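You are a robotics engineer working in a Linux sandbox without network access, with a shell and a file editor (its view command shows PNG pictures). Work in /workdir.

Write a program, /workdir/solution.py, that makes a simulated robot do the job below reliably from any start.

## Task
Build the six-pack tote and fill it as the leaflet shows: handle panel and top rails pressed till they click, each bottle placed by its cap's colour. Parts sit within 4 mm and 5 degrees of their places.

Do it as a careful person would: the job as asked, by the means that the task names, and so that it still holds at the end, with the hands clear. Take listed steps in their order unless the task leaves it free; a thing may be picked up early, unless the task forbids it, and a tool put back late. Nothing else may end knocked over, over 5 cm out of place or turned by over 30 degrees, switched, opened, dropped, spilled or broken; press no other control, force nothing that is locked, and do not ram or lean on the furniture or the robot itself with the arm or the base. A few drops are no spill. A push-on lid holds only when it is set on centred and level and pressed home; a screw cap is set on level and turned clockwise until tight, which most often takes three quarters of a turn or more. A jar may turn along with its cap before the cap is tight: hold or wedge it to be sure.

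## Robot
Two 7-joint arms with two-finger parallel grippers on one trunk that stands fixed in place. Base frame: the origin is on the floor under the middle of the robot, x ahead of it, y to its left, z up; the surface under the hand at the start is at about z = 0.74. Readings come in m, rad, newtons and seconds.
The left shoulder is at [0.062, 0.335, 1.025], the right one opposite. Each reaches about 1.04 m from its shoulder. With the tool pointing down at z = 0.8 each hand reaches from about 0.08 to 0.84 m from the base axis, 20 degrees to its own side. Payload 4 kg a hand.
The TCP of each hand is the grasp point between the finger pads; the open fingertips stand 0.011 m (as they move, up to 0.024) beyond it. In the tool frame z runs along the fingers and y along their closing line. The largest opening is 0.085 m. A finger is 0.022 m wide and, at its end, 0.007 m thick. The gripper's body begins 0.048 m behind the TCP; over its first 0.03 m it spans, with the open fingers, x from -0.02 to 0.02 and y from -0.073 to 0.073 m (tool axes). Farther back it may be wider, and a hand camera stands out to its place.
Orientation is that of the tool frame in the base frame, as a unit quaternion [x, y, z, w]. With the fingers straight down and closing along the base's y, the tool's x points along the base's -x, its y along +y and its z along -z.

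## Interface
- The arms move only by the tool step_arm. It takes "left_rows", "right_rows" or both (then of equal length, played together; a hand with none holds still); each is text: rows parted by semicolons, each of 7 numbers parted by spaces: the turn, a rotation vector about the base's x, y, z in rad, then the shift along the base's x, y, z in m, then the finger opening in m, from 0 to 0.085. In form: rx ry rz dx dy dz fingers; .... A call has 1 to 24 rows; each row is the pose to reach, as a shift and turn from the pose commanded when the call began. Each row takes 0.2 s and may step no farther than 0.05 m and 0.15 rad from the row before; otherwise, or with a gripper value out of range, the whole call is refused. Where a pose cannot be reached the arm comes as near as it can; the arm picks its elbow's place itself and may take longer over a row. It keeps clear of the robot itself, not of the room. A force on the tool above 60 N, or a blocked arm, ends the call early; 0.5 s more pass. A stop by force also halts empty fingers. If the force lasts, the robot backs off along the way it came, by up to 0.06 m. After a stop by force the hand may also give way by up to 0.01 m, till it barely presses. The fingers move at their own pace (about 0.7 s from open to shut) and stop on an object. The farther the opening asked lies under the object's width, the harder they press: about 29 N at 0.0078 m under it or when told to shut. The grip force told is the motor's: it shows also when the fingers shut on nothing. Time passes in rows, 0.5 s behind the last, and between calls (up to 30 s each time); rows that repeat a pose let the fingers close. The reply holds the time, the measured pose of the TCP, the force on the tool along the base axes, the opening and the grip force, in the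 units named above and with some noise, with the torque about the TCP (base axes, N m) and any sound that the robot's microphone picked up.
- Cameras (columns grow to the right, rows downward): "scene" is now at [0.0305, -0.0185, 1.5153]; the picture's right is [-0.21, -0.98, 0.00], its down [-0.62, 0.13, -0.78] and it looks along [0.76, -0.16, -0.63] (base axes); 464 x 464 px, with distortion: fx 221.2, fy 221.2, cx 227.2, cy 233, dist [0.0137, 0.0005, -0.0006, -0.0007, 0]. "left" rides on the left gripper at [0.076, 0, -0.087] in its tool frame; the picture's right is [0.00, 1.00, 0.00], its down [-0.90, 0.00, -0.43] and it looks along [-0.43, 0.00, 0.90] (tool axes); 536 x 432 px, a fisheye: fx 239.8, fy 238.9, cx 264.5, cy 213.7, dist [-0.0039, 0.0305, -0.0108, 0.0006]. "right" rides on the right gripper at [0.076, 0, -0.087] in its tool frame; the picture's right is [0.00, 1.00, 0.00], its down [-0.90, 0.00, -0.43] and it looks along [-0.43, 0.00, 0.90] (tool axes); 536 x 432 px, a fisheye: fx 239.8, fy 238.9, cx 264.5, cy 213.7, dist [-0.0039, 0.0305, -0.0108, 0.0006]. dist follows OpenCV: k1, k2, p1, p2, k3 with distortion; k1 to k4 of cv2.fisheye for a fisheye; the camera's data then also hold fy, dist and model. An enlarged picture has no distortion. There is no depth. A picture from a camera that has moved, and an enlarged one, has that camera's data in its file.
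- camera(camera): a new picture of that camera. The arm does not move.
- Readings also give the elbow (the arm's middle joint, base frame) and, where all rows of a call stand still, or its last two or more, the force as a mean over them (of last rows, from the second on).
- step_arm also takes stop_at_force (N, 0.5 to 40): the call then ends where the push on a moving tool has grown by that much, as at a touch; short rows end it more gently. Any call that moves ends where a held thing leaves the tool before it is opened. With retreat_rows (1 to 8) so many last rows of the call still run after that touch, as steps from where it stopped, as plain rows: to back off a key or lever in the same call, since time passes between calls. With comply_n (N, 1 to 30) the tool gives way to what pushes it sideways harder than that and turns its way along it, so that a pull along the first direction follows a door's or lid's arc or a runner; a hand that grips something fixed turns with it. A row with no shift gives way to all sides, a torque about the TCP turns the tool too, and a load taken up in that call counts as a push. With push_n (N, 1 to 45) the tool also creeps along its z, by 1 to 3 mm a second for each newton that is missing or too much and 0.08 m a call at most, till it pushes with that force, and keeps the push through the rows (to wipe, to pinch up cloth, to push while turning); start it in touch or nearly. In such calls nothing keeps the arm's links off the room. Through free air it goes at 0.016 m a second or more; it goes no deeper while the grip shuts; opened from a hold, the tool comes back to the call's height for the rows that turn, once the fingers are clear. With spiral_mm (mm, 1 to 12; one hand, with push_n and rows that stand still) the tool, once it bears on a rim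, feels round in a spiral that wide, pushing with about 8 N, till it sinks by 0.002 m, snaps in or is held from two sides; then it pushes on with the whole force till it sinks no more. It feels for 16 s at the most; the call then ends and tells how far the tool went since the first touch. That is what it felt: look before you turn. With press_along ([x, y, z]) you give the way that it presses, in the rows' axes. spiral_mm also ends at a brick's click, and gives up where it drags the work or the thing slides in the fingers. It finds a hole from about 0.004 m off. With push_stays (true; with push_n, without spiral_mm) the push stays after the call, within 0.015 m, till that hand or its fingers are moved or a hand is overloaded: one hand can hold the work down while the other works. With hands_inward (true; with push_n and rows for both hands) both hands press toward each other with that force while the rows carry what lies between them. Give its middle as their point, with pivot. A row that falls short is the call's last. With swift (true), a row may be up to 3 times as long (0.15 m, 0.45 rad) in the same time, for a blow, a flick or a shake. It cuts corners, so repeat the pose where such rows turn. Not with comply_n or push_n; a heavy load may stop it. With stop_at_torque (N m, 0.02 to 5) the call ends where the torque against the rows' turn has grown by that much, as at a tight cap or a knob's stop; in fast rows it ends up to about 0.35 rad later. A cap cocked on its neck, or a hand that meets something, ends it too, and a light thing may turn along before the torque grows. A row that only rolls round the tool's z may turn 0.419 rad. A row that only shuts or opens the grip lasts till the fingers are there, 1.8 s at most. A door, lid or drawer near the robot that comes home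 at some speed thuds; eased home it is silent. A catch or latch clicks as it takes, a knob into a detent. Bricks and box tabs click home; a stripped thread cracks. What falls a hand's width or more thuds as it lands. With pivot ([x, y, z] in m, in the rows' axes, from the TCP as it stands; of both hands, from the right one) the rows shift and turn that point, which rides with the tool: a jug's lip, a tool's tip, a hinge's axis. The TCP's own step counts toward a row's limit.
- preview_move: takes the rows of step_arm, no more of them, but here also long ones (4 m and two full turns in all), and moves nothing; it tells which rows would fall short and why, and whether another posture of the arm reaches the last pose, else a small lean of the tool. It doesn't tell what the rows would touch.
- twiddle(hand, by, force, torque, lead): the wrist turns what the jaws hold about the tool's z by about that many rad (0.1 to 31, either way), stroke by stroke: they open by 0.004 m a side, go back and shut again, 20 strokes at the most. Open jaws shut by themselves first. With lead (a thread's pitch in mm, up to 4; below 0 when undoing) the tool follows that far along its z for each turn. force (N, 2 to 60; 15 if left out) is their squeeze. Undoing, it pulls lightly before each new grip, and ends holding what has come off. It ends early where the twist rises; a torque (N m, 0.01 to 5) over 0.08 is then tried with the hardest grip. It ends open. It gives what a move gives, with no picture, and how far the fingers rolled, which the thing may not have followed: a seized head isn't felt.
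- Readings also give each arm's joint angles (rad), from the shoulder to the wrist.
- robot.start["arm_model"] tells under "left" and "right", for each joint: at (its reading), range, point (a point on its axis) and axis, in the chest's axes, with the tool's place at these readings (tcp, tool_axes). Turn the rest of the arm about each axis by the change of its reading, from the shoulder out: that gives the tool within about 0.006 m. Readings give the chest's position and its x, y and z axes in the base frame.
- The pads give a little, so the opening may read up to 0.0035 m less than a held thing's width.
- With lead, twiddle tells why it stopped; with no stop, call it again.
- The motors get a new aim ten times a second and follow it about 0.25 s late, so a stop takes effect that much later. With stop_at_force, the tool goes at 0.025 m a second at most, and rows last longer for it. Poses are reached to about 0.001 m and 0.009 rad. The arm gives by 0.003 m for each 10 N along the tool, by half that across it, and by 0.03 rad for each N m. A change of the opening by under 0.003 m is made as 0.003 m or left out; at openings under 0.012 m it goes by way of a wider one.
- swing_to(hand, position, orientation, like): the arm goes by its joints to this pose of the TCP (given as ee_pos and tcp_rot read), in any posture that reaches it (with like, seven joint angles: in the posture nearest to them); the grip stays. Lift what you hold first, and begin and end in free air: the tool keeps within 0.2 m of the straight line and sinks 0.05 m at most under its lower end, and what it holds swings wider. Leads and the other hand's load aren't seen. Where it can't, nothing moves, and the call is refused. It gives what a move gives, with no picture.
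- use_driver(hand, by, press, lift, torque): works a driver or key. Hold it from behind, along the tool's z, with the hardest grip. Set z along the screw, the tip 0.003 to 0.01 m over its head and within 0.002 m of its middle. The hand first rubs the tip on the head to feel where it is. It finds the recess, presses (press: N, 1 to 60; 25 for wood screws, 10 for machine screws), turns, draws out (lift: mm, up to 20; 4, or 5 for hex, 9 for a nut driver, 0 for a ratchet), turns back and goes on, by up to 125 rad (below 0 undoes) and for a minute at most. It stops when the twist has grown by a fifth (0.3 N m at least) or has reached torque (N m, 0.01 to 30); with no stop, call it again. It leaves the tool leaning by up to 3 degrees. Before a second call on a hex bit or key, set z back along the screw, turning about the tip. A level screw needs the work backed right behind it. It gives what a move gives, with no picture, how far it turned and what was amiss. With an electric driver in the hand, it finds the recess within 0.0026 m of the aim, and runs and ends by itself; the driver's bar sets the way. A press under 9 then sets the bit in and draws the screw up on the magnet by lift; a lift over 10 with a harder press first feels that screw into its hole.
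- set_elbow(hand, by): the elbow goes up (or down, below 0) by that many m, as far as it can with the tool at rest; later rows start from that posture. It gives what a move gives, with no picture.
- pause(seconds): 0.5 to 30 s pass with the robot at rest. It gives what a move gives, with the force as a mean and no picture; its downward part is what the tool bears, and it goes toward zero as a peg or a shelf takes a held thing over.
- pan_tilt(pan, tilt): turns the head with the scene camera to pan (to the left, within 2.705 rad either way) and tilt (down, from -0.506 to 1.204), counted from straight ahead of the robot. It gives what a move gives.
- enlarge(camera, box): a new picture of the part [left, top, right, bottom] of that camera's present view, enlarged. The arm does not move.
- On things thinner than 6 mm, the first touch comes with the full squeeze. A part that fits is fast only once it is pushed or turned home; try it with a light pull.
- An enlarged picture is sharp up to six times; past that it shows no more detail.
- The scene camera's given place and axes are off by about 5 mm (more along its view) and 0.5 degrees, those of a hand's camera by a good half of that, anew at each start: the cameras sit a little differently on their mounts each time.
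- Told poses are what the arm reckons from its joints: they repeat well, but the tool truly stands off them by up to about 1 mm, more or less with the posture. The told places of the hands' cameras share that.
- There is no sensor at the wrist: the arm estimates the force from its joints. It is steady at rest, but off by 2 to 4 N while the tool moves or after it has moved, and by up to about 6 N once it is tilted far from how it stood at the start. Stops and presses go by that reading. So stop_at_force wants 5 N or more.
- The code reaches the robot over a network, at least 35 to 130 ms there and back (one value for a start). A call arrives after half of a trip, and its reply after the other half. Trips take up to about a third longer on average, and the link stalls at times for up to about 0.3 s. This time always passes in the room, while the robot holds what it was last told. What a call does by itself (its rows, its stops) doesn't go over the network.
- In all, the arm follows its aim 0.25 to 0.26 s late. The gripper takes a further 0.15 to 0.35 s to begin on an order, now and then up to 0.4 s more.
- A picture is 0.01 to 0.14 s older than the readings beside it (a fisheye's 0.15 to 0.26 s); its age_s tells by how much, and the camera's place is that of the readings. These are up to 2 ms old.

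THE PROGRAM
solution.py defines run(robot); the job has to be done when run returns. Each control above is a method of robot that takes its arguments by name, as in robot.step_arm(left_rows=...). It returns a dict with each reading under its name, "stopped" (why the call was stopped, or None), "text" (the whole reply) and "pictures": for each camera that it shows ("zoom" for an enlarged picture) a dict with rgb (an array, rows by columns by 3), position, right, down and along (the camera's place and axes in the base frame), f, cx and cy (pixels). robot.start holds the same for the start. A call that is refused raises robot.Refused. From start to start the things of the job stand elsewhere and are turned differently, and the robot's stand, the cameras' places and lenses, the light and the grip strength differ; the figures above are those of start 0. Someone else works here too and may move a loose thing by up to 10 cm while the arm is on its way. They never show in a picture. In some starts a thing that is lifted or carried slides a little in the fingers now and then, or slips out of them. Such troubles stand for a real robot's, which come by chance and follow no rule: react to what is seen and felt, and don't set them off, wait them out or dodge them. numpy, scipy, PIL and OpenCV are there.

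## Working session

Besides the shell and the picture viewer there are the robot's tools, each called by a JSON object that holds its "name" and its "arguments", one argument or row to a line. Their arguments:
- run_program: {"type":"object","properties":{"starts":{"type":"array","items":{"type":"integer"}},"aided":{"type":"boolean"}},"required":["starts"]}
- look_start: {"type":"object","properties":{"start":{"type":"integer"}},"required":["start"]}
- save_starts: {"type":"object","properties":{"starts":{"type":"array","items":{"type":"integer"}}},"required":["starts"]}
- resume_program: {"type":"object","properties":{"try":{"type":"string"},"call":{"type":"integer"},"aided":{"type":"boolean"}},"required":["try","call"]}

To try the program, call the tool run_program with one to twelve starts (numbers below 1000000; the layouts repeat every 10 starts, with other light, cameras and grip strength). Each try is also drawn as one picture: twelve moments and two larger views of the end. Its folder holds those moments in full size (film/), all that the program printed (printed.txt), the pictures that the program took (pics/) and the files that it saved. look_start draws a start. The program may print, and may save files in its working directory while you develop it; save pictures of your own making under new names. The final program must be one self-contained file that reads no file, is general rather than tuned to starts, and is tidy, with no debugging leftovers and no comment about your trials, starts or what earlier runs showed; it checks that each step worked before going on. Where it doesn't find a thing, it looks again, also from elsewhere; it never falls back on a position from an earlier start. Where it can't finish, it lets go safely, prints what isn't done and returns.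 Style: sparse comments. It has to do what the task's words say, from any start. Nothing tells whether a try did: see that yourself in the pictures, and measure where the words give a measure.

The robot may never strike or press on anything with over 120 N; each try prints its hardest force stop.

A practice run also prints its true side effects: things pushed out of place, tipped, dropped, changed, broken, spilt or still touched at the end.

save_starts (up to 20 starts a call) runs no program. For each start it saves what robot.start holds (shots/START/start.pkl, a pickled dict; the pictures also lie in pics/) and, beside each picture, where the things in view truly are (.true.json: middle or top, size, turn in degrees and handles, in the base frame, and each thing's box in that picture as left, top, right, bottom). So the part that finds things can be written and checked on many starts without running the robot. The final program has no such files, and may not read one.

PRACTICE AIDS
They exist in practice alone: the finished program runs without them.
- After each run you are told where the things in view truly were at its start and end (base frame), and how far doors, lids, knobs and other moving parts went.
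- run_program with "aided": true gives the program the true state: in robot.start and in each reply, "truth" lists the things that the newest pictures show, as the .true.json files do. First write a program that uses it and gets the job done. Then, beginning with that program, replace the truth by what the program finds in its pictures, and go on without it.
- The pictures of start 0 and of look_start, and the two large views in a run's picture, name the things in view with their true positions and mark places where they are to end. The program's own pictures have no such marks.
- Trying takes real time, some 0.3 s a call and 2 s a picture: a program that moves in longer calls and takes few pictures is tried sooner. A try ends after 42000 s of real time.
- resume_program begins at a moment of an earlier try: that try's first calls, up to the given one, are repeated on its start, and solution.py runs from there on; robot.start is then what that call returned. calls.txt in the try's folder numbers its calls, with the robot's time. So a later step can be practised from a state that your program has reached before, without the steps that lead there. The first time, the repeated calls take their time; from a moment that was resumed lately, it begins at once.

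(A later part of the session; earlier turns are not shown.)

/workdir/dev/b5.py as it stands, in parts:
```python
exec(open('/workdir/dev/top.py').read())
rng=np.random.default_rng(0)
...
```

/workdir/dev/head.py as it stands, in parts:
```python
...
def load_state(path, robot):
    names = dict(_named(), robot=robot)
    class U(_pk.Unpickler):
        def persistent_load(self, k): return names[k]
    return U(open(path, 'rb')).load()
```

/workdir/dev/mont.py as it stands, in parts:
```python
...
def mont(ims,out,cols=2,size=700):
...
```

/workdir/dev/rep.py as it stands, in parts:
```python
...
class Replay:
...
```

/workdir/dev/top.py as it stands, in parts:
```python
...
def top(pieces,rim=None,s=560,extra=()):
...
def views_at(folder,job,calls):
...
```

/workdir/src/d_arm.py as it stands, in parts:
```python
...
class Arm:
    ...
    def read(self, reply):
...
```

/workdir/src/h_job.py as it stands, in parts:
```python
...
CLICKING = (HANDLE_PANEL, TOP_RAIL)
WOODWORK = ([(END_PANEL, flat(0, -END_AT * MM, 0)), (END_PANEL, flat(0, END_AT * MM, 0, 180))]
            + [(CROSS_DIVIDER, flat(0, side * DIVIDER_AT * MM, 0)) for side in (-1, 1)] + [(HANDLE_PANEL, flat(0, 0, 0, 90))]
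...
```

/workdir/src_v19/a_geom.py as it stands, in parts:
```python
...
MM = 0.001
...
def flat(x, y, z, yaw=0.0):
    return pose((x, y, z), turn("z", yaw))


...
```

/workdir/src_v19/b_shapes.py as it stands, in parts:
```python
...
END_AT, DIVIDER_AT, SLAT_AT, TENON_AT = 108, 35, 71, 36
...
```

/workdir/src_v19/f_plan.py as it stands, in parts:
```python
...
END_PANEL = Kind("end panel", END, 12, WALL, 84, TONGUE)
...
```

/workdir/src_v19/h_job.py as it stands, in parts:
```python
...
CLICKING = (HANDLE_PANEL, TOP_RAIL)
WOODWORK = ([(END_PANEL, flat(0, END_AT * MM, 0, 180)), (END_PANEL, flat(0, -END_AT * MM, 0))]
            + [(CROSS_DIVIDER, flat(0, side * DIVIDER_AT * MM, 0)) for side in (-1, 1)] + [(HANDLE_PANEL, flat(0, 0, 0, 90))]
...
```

{"name": "run_program", "arguments": {
  "starts": [40,41,42,43,44,45,46,47,48,49]
}}

```text
start 40: the program ran to its end; ended at 263 s after 146 calls; force stops 0; side effects: none; picture: runs/020_start40/film.png
truly, at the start (base frame, m): tote floor middle [0.705, -0.185, 0.748], turned -93.0 degrees; end panel middle [0.626, 0.095, 0.806], turned -79.0 degrees; cross divider middle [0.641, 0.02, 0.787], turned 11.0 degrees; end panel middle [0.618, 0.132, 0.806], turned -79.0 degrees; cross divider middle [0.633, 0.057, 0.787], turned 11.0 degrees; plain slat middle [0.75, -0.377, 0.762], turned 5.0 degrees; plain slat middle [0.753, -0.411, 0.762], turned 5.0 degrees; name slat middle [0.756, -0.445, 0.762], turned 5.0 degrees; name slat middle [0.759, -0.479, 0.762], turned 5.0 degrees; plain slat middle [0.762, -0.513, 0.762], turned 5.0 degrees; plain slat middle [0.765, -0.547, 0.762], turned 5.0 degrees; yellow-capped bottle middle [0.605, 0.323, 0.853], turned -170.0 degrees; red-capped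 bottle middle [0.695, 0.334, 0.853], turned -82.0 degrees; blue-capped bottle middle [0.883, 0.147, 0.853], turned 87.0 degrees; yellow-capped bottle middle [0.715, -0.686, 0.853], turned -84.0 degrees; red-capped bottle middle [0.828, -0.679, 0.853], turned 117.0 degrees
truly, at the end (base frame, m): tote floor middle [0.618, -0.178, 0.748], turned -93.0 degrees; end panel middle [0.613, -0.286, 0.804], turned -93.0 degrees; cross divider middle [0.641, 0.02, 0.787], turned 11.0 degrees; end panel middle [0.618, 0.132, 0.806], turned -79.0 degrees; cross divider middle [0.633, 0.057, 0.787], turned 11.0 degrees; plain slat middle [0.75, -0.377, 0.762], turned 5.0 degrees; plain slat middle [0.753, -0.411, 0.762], turned 5.0 degrees; name slat middle [0.756, -0.445, 0.762], turned 5.0 degrees; name slat middle [0.759, -0.479, 0.762], turned 5.0 degrees; plain slat middle [0.762, -0.513, 0.762], turned 5.0 degrees; plain slat middle [0.765, -0.547, 0.762], turned 5.0 degrees; yellow-capped bottle middle [0.605, 0.323, 0.853], turned -170.0 degrees; red-capped bottle middle [0.695, 0.334, 0.853], turned -82.0 degrees; blue-capped bottle middle [0.883, 0.147, 0.853], turned 87.0 degrees; yellow-capped bottle middle [0.715, -0.686, 0.853], turned -84.0 degrees; red-capped bottle middle [0.828, -0.679, 0.853], turned 117.0 degrees
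Trouble('no end panel can be brought to its place')

start 41: the program ran to its end; ended at 278 s after 159 calls; force stops 0; side effects: none; picture: runs/020_start41/film.png
truly, at the start (base frame, m): tote floor middle [0.719, -0.164, 0.748], turned -85.0 degrees; end panel middle [0.69, 0.112, 0.806], turned -78.0 degrees; cross divider middle [0.705, 0.038, 0.787], turned 12.0 degrees; end panel middle [0.682, 0.149, 0.806], turned -78.0 degrees; cross divider middle [0.697, 0.075, 0.787], turned 12.0 degrees; plain slat middle [0.622, -0.354, 0.762], turned 20.0 degrees; plain slat middle [0.634, -0.386, 0.762], turned 20.0 degrees; name slat middle [0.646, -0.418, 0.762], turned 20.0 degrees; name slat middle [0.657, -0.45, 0.762], turned 20.0 degrees; plain slat middle [0.669, -0.482, 0.762], turned 20.0 degrees; plain slat middle [0.681, -0.514, 0.762], turned 20.0 degrees; yellow-capped bottle middle [0.569, 0.32, 0.853], turned -101.0 degrees; red-capped bottle middle [0.689, 0.312, 0.853], turned -66.0 degrees; blue-capped bottle middle [0.895, 0.358, 0.853], turned 170.0 degrees; yellow-capped bottle middle [0.664, -0.604, 0.853], turned 84.0 degrees; red-capped bottle middle [0.862, -0.667, 0.853], turned 110.0 degrees
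truly, at the end (base frame, m): tote floor middle [0.624, -0.152, 0.748], turned -85.0 degrees; end panel middle [0.633, -0.259, 0.804], turned -84.0 degrees; cross divider middle [0.705, 0.037, 0.787], turned 12.0 degrees; end panel middle [0.682, 0.149, 0.806], turned -78.0 degrees; cross divider middle [0.697, 0.075, 0.787], turned 12.0 degrees; plain slat middle [0.622, -0.354, 0.762], turned 20.0 degrees; plain slat middle [0.634, -0.386, 0.762], turned 20.0 degrees; name slat middle [0.646, -0.418, 0.762], turned 20.0 degrees; name slat middle [0.657, -0.45, 0.762], turned 20.0 degrees; plain slat middle [0.669, -0.482, 0.762], turned 20.0 degrees; plain slat middle [0.681, -0.514, 0.762], turned 20.0 degrees; yellow-capped bottle middle [0.569, 0.32, 0.853], turned -101.0 degrees; red-capped bottle middle [0.689, 0.312, 0.853], turned -66.0 degrees; blue-capped bottle middle [0.895, 0.358, 0.853], turned 170.0 degrees; yellow-capped bottle middle [0.664, -0.604, 0.853], turned 84.0 degrees; red-capped bottle middle [0.862, -0.667, 0.853], turned 110.0 degrees
Trouble('no end panel can be brought to its place')

start 42: the program ran to its end; ended at 270 s after 145 calls; force stops 0; side effects: none; picture: runs/020_start42/film.png
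truly, at the start (base frame, m): tote floor middle [0.709, -0.131, 0.748], turned -96.0 degrees; end panel middle [0.661, 0.135, 0.806], turned -91.0 degrees; cross divider middle [0.659, 0.059, 0.787], turned -1.0 degrees; end panel middle [0.662, 0.173, 0.806], turned -91.0 degrees; cross divider middle [0.66, 0.097, 0.787], turned -1.0 degrees; plain slat middle [0.664, -0.353, 0.762], turned 27.0 degrees; plain slat middle [0.679, -0.384, 0.762], turned 27.0 degrees; name slat middle [0.694, -0.414, 0.762], turned 27.0 degrees; name slat middle [0.71, -0.444, 0.762], turned 27.0 degrees; plain slat middle [0.725, -0.475, 0.762], turned 27.0 degrees; plain slat middle [0.74, -0.505, 0.762], turned 27.0 degrees; yellow-capped bottle middle [0.6, 0.298, 0.853], turned -28.0 degrees; red-capped bottle middle [0.761, 0.382, 0.853], turned -63.0 degrees; blue-capped bottle middle [0.921, 0.286, 0.853], turned -67.0 degrees; yellow-capped bottle middle [0.74, -0.607, 0.853], turned 91.0 degrees; red-capped bottle middle [0.942, -0.589, 0.853], turned 135.0 degrees
truly, at the end (base frame, m): tote floor middle [0.624, -0.122, 0.748], turned -96.0 degrees; end panel middle [0.613, -0.229, 0.804], turned -95.0 degrees; cross divider middle [0.659, 0.059, 0.787], turned -1.0 degrees; end panel middle [0.662, 0.173, 0.806], turned -91.0 degrees; cross divider middle [0.66, 0.097, 0.787], turned -1.0 degrees; plain slat middle [0.664, -0.353, 0.762], turned 27.0 degrees; plain slat middle [0.679, -0.384, 0.762], turned 27.0 degrees; name slat middle [0.694, -0.414, 0.762], turned 27.0 degrees; name slat middle [0.71, -0.444, 0.762], turned 27.0 degrees; plain slat middle [0.725, -0.475, 0.762], turned 27.0 degrees; plain slat middle [0.74, -0.505, 0.762], turned 27.0 degrees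; yellow-capped bottle middle [0.6, 0.298, 0.853], turned -28.0 degrees; red-capped bottle middle [0.761, 0.382, 0.853], turned -63.0 degrees; blue-capped bottle middle [0.921, 0.286, 0.853], turned -67.0 degrees; yellow-capped bottle middle [0.74, -0.607, 0.853], turned 91.0 degrees; red-capped bottle middle [0.942, -0.589, 0.853], turned 135.0 degrees
Trouble('no end panel can be brought to its place')

start 43: the program ran to its end; ended at 261 s after 165 calls; force stops 0; side effects: none; picture: runs/020_start43/film.png
truly, at the start (base frame, m): tote floor middle [0.72, -0.15, 0.748], turned -90.0 degrees; end panel middle [0.656, 0.132, 0.806], turned -102.0 degrees; cross divider middle [0.641, 0.058, 0.787], turned -12.0 degrees; end panel middle [0.664, 0.17, 0.806], turned -102.0 degrees; cross divider middle [0.648, 0.095, 0.787], turned -12.0 degrees; plain slat middle [0.736, -0.332, 0.762], turned 17.0 degrees; plain slat middle [0.747, -0.365, 0.762], turned 17.0 degrees; name slat middle [0.757, -0.397, 0.762], turned 17.0 degrees; name slat middle [0.767, -0.429, 0.762], turned 17.0 degrees; plain slat middle [0.777, -0.462, 0.762], turned 17.0 degrees; plain slat middle [0.787, -0.494, 0.762], turned 17.0 degrees; yellow-capped bottle middle [0.615, 0.392, 0.853], turned -91.0 degrees; red-capped bottle middle [0.695, 0.297, 0.853], turned -102.0 degrees; blue-capped bottle middle [0.864, 0.395, 0.853], turned 6.0 degrees; yellow-capped bottle middle [0.663, -0.592, 0.853], turned 15.0 degrees; red-capped bottle middle [0.862, -0.641, 0.853], turned -166.0 degrees
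truly, at the end (base frame, m): tote floor middle [0.625, -0.146, 0.748], turned -90.0 degrees; end panel middle [0.626, -0.254, 0.804], turned -90.0 degrees; cross divider middle [0.641, 0.058, 0.787], turned -12.0 degrees; end panel middle [0.664, 0.169, 0.806], turned -102.0 degrees; cross divider middle [0.648, 0.095, 0.787], turned -12.0 degrees; plain slat middle [0.736, -0.332, 0.762], turned 17.0 degrees; plain slat middle [0.747, -0.365, 0.762], turned 17.0 degrees; name slat middle [0.757, -0.397, 0.762], turned 17.0 degrees; name slat middle [0.767, -0.429, 0.762], turned 17.0 degrees; plain slat middle [0.777, -0.462, 0.762], turned 17.0 degrees; plain slat middle [0.787, -0.494, 0.762], turned 17.0 degrees; yellow-capped bottle middle [0.615, 0.392, 0.853], turned -91.0 degrees; red-capped bottle middle [0.695, 0.297, 0.853], turned -102.0 degrees; blue-capped bottle middle [0.864, 0.395, 0.853], turned 6.0 degrees; yellow-capped bottle middle [0.663, -0.592, 0.853], turned 15.0 degrees; red-capped bottle middle [0.862, -0.641, 0.853], turned -166.0 degrees
Trouble('no end panel can be brought to its place')

start 44: the program ran to its end; ended at 283 s after 159 calls; force stops 0; side effects: none; picture: runs/020_start44/film.png
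truly, at the start (base frame, m): tote floor middle [0.74, -0.194, 0.748], turned -94.0 degrees; end panel middle [0.619, 0.063, 0.806], turned -92.0 degrees; cross divider middle [0.617, -0.013, 0.787], turned -2.0 degrees; end panel middle [0.62, 0.101, 0.806], turned -92.0 degrees; cross divider middle [0.618, 0.025, 0.787], turned -2.0 degrees; plain slat middle [0.692, -0.356, 0.762], turned 2.0 degrees; plain slat middle [0.693, -0.39, 0.762], turned 2.0 degrees; name slat middle [0.694, -0.424, 0.762], turned 2.0 degrees; name slat middle [0.695, -0.458, 0.762], turned 2.0 degrees; plain slat middle [0.696, -0.492, 0.762], turned 2.0 degrees; plain slat middle [0.697, -0.526, 0.762], turned 2.0 degrees; yellow-capped bottle middle [0.595, 0.276, 0.853], turned -117.0 degrees; red-capped bottle middle [0.689, 0.307, 0.853], turned -100.0 degrees; blue-capped bottle middle [0.804, 0.237, 0.853], turned 63.0 degrees; yellow-capped bottle middle [0.621, -0.591, 0.853], turned -89.0 degrees; red-capped bottle middle [0.904, -0.666, 0.853], turned 40.0 degrees
truly, at the end (base frame, m): tote floor middle [0.612, -0.183, 0.748], turned -94.0 degrees; end panel middle [0.603, -0.29, 0.804], turned -94.0 degrees; cross divider middle [0.617, -0.013, 0.787], turned -2.0 degrees; end panel middle [0.62, 0.101, 0.806], turned -92.0 degrees; cross divider middle [0.618, 0.025, 0.787], turned -2.0 degrees; plain slat middle [0.692, -0.356, 0.762], turned 2.0 degrees; plain slat middle [0.693, -0.39, 0.762], turned 2.0 degrees; name slat middle [0.694, -0.424, 0.762], turned 2.0 degrees; name slat middle [0.695, -0.458, 0.762], turned 2.0 degrees; plain slat middle [0.696, -0.492, 0.762], turned 2.0 degrees; plain slat middle [0.697, -0.526, 0.762], turned 2.0 degrees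; yellow-capped bottle middle [0.595, 0.276, 0.853], turned -117.0 degrees; red-capped bottle middle [0.689, 0.307, 0.853], turned -100.0 degrees; blue-capped bottle middle [0.804, 0.237, 0.853], turned 63.0 degrees; yellow-capped bottle middle [0.621, -0.591, 0.853], turned -89.0 degrees; red-capped bottle middle [0.904, -0.666, 0.853], turned 40.0 degrees
Trouble('no end panel can be brought to its place')

start 45: the program ran to its end; ended at 514 s after 312 calls; force stops 0; side effects: none; picture: runs/020_start45/film.png
truly, at the start (base frame, m): tote floor middle [0.712, -0.169, 0.748], turned -91.0 degrees; end panel middle [0.714, 0.12, 0.806], turned -87.0 degrees; cross divider middle [0.718, 0.045, 0.787], turned 3.0 degrees; end panel middle [0.711, 0.158, 0.806], turned -87.0 degrees; cross divider middle [0.716, 0.083, 0.787], turned 3.0 degrees; plain slat middle [0.668, -0.367, 0.762], turned 16.0 degrees; plain slat middle [0.677, -0.399, 0.762], turned 16.0 degrees; name slat middle [0.686, -0.432, 0.762], turned 16.0 degrees; name slat middle [0.695, -0.465, 0.762], turned 16.0 degrees; plain slat middle [0.704, -0.498, 0.762], turned 16.0 degrees; plain slat middle [0.714, -0.53, 0.762], turned 16.0 degrees; yellow-capped bottle middle [0.568, 0.308, 0.853], turned 148.0 degrees; red-capped bottle middle [0.752, 0.312, 0.853], turned 154.0 degrees; blue-capped bottle middle [0.902, 0.304, 0.853], turned -15.0 degrees; yellow-capped bottle middle [0.707, -0.638, 0.853], turned -70.0 degrees; red-capped bottle middle [0.89, -0.6, 0.853], turned -133.0 degrees
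truly, at the end (base frame, m): tote floor middle [0.619, -0.133, 0.748], turned -91.0 degrees; end panel middle [0.853, -0.088, 0.822], turned -91.0 degrees; cross divider middle [0.718, 0.046, 0.787], turned 4.0 degrees; end panel middle [0.711, 0.16, 0.806], turned -86.0 degrees; cross divider middle [0.655, -0.124, 0.759], turned 21.0 degrees; plain slat middle [0.545, -0.216, 0.76], turned 49.0 degrees; plain slat middle [0.677, -0.401, 0.762], turned 15.0 degrees; name slat middle [0.686, -0.433, 0.762], turned 15.0 degrees; name slat middle [0.695, -0.466, 0.762], turned 15.0 degrees; plain slat middle [0.705, -0.499, 0.762], turned 15.0 degrees; plain slat middle [0.714, -0.532, 0.762], turned 15.0 degrees; yellow-capped bottle middle [0.568, 0.308, 0.853], turned 148.0 degrees; red-capped bottle middle [0.752, 0.312, 0.853], turned 154.0 degrees; blue-capped bottle middle [0.902, 0.304, 0.853], turned -15.0 degrees; yellow-capped bottle middle [0.707, -0.638, 0.853], turned -70.0 degrees; red-capped bottle middle [0.89, -0.6, 0.853], turned -133.0 degrees

start 46: the program ran to its end; ended at 289 s after 176 calls; force stops 0; side effects: none; picture: runs/020_start46/film.png
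truly, at the start (base frame, m): tote floor middle [0.733, -0.151, 0.748], turned -90.0 degrees; end panel middle [0.72, 0.088, 0.806], turned -93.0 degrees; cross divider middle [0.716, 0.012, 0.787], turned -3.0 degrees; end panel middle [0.722, 0.126, 0.806], turned -93.0 degrees; cross divider middle [0.718, 0.05, 0.787], turned -3.0 degrees; plain slat middle [0.723, -0.31, 0.762], turned 1.0 degrees; plain slat middle [0.723, -0.344, 0.762], turned 1.0 degrees; name slat middle [0.724, -0.378, 0.762], turned 1.0 degrees; name slat middle [0.724, -0.412, 0.762], turned 1.0 degrees; plain slat middle [0.724, -0.446, 0.762], turned 1.0 degrees; plain slat middle [0.725, -0.48, 0.762], turned 1.0 degrees; yellow-capped bottle middle [0.602, 0.361, 0.853], turned -152.0 degrees; red-capped bottle middle [0.713, 0.268, 0.853], turned 153.0 degrees; blue-capped bottle middle [0.949, 0.232, 0.853], turned -177.0 degrees; yellow-capped bottle middle [0.685, -0.607, 0.853], turned -58.0 degrees; red-capped bottle middle [0.89, -0.555, 0.853], turned 22.0 degrees
truly, at the end (base frame, m): tote floor middle [0.617, -0.151, 0.748], turned -90.0 degrees; end panel middle [0.617, -0.259, 0.804], turned -90.0 degrees; cross divider middle [0.716, 0.012, 0.787], turned -3.0 degrees; end panel middle [0.722, 0.126, 0.806], turned -93.0 degrees; cross divider middle [0.718, 0.05, 0.787], turned -3.0 degrees; plain slat middle [0.723, -0.31, 0.762], turned 1.0 degrees; plain slat middle [0.723, -0.344, 0.762], turned 1.0 degrees; name slat middle [0.724, -0.378, 0.762], turned 1.0 degrees; name slat middle [0.724, -0.412, 0.762], turned 1.0 degrees; plain slat middle [0.724, -0.446, 0.762], turned 1.0 degrees; plain slat middle [0.725, -0.48, 0.762], turned 1.0 degrees; yellow-capped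 bottle middle [0.602, 0.361, 0.853], turned -152.0 degrees; red-capped bottle middle [0.713, 0.268, 0.853], turned 153.0 degrees; blue-capped bottle middle [0.949, 0.232, 0.853], turned -177.0 degrees; yellow-capped bottle middle [0.685, -0.607, 0.853], turned -58.0 degrees; red-capped bottle middle [0.89, -0.555, 0.853], turned 22.0 degrees
Trouble('no end panel can be brought to its place')

start 47: the program ran to its end; ended at 323 s after 192 calls; force stops 0; side effects: none; picture: runs/020_start47/film.png
truly, at the start (base frame, m): tote floor middle [0.747, -0.148, 0.748], turned -95.0 degrees; end panel middle [0.674, 0.111, 0.806], turned -75.0 degrees; cross divider middle [0.693, 0.038, 0.787], turned 15.0 degrees; end panel middle [0.664, 0.148, 0.806], turned -75.0 degrees; cross divider middle [0.683, 0.074, 0.787], turned 15.0 degrees; plain slat middle [0.794, -0.349, 0.762], turned -21.0 degrees; plain slat middle [0.782, -0.381, 0.762], turned -21.0 degrees; name slat middle [0.77, -0.413, 0.762], turned -21.0 degrees; name slat middle [0.758, -0.444, 0.762], turned -21.0 degrees; plain slat middle [0.746, -0.476, 0.762], turned -21.0 degrees; plain slat middle [0.734, -0.508, 0.762], turned -21.0 degrees; yellow-capped bottle middle [0.614, 0.317, 0.853], turned 98.0 degrees; red-capped bottle middle [0.7, 0.289, 0.853], turned -102.0 degrees; blue-capped bottle middle [0.909, 0.249, 0.853], turned -120.0 degrees; yellow-capped bottle middle [0.708, -0.612, 0.853], turned -80.0 degrees; red-capped bottle middle [0.939, -0.549, 0.853], turned -44.0 degrees
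truly, at the end (base frame, m): tote floor middle [0.609, -0.138, 0.748], turned -96.0 degrees; end panel middle [0.598, -0.245, 0.804], turned -96.0 degrees; cross divider middle [0.693, 0.038, 0.787], turned 15.0 degrees; end panel middle [0.664, 0.148, 0.806], turned -75.0 degrees; cross divider middle [0.683, 0.074, 0.787], turned 15.0 degrees; plain slat middle [0.794, -0.349, 0.762], turned -21.0 degrees; plain slat middle [0.782, -0.381, 0.762], turned -21.0 degrees; name slat middle [0.77, -0.413, 0.762], turned -21.0 degrees; name slat middle [0.758, -0.444, 0.762], turned -21.0 degrees; plain slat middle [0.746, -0.476, 0.762], turned -21.0 degrees; plain slat middle [0.734, -0.508, 0.762], turned -21.0 degrees; yellow-capped bottle middle [0.614, 0.317, 0.853], turned 98.0 degrees; red-capped bottle middle [0.7, 0.289, 0.853], turned -102.0 degrees; blue-capped bottle middle [0.909, 0.249, 0.853], turned -120.0 degrees; yellow-capped bottle middle [0.708, -0.612, 0.853], turned -80.0 degrees; red-capped bottle middle [0.939, -0.549, 0.853], turned -44.0 degrees
Trouble('no end panel can be brought to its place')

start 48: the program ran to its end; ended at 295 s after 166 calls; force stops 0; side effects: none; picture: runs/020_start48/film.png
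truly, at the start (base frame, m): tote floor middle [0.732, -0.17, 0.748], turned -89.0 degrees; end panel middle [0.675, 0.102, 0.806], turned -102.0 degrees; cross divider middle [0.659, 0.028, 0.787], turned -12.0 degrees; end panel middle [0.683, 0.14, 0.806], turned -102.0 degrees; cross divider middle [0.667, 0.065, 0.787], turned -12.0 degrees; plain slat middle [0.655, -0.351, 0.762], turned -5.0 degrees; plain slat middle [0.652, -0.385, 0.762], turned -5.0 degrees; name slat middle [0.649, -0.419, 0.762], turned -5.0 degrees; name slat middle [0.646, -0.453, 0.762], turned -5.0 degrees; plain slat middle [0.643, -0.487, 0.762], turned -5.0 degrees; plain slat middle [0.64, -0.521, 0.762], turned -5.0 degrees; yellow-capped bottle middle [0.568, 0.401, 0.853], turned -113.0 degrees; red-capped bottle middle [0.629, 0.301, 0.853], turned -9.0 degrees; blue-capped bottle middle [0.844, 0.285, 0.853], turned 76.0 degrees; yellow-capped bottle middle [0.707, -0.618, 0.853], turned -85.0 degrees; red-capped bottle middle [0.851, -0.599, 0.853], turned -65.0 degrees
truly, at the end (base frame, m): tote floor middle [0.614, -0.152, 0.748], turned -89.0 degrees; end panel middle [0.616, -0.26, 0.804], turned -89.0 degrees; cross divider middle [0.659, 0.028, 0.787], turned -12.0 degrees; end panel middle [0.683, 0.139, 0.806], turned -102.0 degrees; cross divider middle [0.667, 0.065, 0.787], turned -12.0 degrees; plain slat middle [0.655, -0.351, 0.762], turned -5.0 degrees; plain slat middle [0.652, -0.385, 0.762], turned -5.0 degrees; name slat middle [0.649, -0.419, 0.762], turned -5.0 degrees; name slat middle [0.646, -0.453, 0.762], turned -5.0 degrees; plain slat middle [0.643, -0.487, 0.762], turned -5.0 degrees; plain slat middle [0.64, -0.521, 0.762], turned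 -5.0 degrees; yellow-capped bottle middle [0.568, 0.401, 0.853], turned -113.0 degrees; red-capped bottle middle [0.629, 0.301, 0.853], turned -9.0 degrees; blue-capped bottle middle [0.844, 0.285, 0.853], turned 76.0 degrees; yellow-capped bottle middle [0.707, -0.618, 0.853], turned -85.0 degrees; red-capped bottle middle [0.851, -0.599, 0.853], turned -65.0 degrees
Trouble('no end panel can be brought to its place')

start 49: the program ran to its end; ended at 254 s after 143 calls; force stops 0; side effects: none; picture: runs/020_start49/film.png
truly, at the start (base frame, m): tote floor middle [0.696, -0.142, 0.748], turned 89.0 degrees; end panel middle [0.675, 0.141, 0.806], turned -93.0 degrees; cross divider middle [0.671, 0.065, 0.787], turned -3.0 degrees; end panel middle [0.677, 0.179, 0.806], turned -93.0 degrees; cross divider middle [0.673, 0.103, 0.787], turned -3.0 degrees; plain slat middle [0.676, -0.329, 0.762], turned 4.0 degrees; plain slat middle [0.679, -0.362, 0.762], turned 4.0 degrees; name slat middle [0.681, -0.396, 0.762], turned 4.0 degrees; name slat middle [0.684, -0.43, 0.762], turned 4.0 degrees; plain slat middle [0.686, -0.464, 0.762], turned 4.0 degrees; plain slat middle [0.689, -0.498, 0.762], turned 4.0 degrees; yellow-capped bottle middle [0.591, 0.328, 0.853], turned -100.0 degrees; red-capped bottle middle [0.717, 0.331, 0.853], turned -103.0 degrees; blue-capped bottle middle [0.909, 0.335, 0.853], turned -165.0 degrees; yellow-capped bottle middle [0.697, -0.641, 0.853], turned 49.0 degrees; red-capped bottle middle [0.9, -0.706, 0.853], turned 59.0 degrees
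truly, at the end (base frame, m): tote floor middle [0.628, -0.138, 0.748], turned 90.0 degrees; end panel middle [0.628, -0.246, 0.804], turned -90.0 degrees; cross divider middle [0.671, 0.065, 0.787], turned -3.0 degrees; end panel middle [0.677, 0.179, 0.806], turned -93.0 degrees; cross divider middle [0.673, 0.103, 0.787], turned -3.0 degrees; plain slat middle [0.676, -0.329, 0.762], turned 4.0 degrees; plain slat middle [0.679, -0.362, 0.762], turned 4.0 degrees; name slat middle [0.681, -0.396, 0.762], turned 4.0 degrees; name slat middle [0.684, -0.43, 0.762], turned 4.0 degrees; plain slat middle [0.686, -0.464, 0.762], turned 4.0 degrees; plain slat middle [0.689, -0.498, 0.762], turned 4.0 degrees; yellow-capped bottle middle [0.591, 0.328, 0.853], turned -100.0 degrees; red-capped bottle middle [0.717, 0.331, 0.853], turned -103.0 degrees; blue-capped bottle middle [0.909, 0.335, 0.853], turned -165.0 degrees; yellow-capped bottle middle [0.697, -0.641, 0.853], turned 49.0 degrees; red-capped bottle middle [0.9, -0.706, 0.853], turned 59.0 degrees
Trouble('no end panel can be brought to its place')
```

```bash
cd /workdir; grep -h "PLAN end\|LET" runs/020_start4[05]/notes.txt; python3 - <<'E'
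s=open('/workdir/src/h_job.py').read()
s=s.replace('[(END_PANEL, flat(0, -END_AT * MM, 0)), (END_PANEL, flat(0, END_AT * MM, 0, 180))]','[(END_PANEL, flat(0, END_AT * MM, 0, 180)), (END_PANEL, flat(0, -END_AT * MM, 0))]')
open('/workdir/src/h_job.py','w').write(s)
exec(open('/workdir/dev/top.py').read())
F='/workdir/runs/020_start45'
ims=[]
for n in range(3):
    job=load_state(F+'/state_d%d.pkl'%n, Replay(F)); c=job.case
    b,a=views_at(F,job,[c['before'][1],c['after'][1]]); h=views_at(F,job,c['hands'])
    d=np.abs(a.image-b.image)
    ims+=[a.picture['rgb'][...,::-1].copy(),np.clip(d*4,0,255).astype(np.uint8)[...,::-1].copy()]+[v.picture['rgb'][...,::-1].copy() for v in h]
mont(ims,'/tmp/m.png',4,464)
E
```

```text
  97  176 PLAN end panel right -0.04 [626.2 95.4 845.6|179.99 -14.04 11.31] [612.9 -285.9 843.4|-179.99 -14.01 -2.83]
 239  381 PLAN end panel left 0.67 [728.0 122.0 854.3|-179.95 -39.93 3.39] [630.8 -241.1 852.2|-180.00 -39.97 -1.29]
 251  404 LET end panel 0.42 [668.3 -44.9 867.9|0.27 0.08 1.40]
 277  452 LET divider 0.84 [620.3 -96.8 842.2|0.32 0.00 -1.03]
 302  491 LET plain slat 0.56 [595.9 -225.7 834.5|-0.04 -0.32 -120.94]
```

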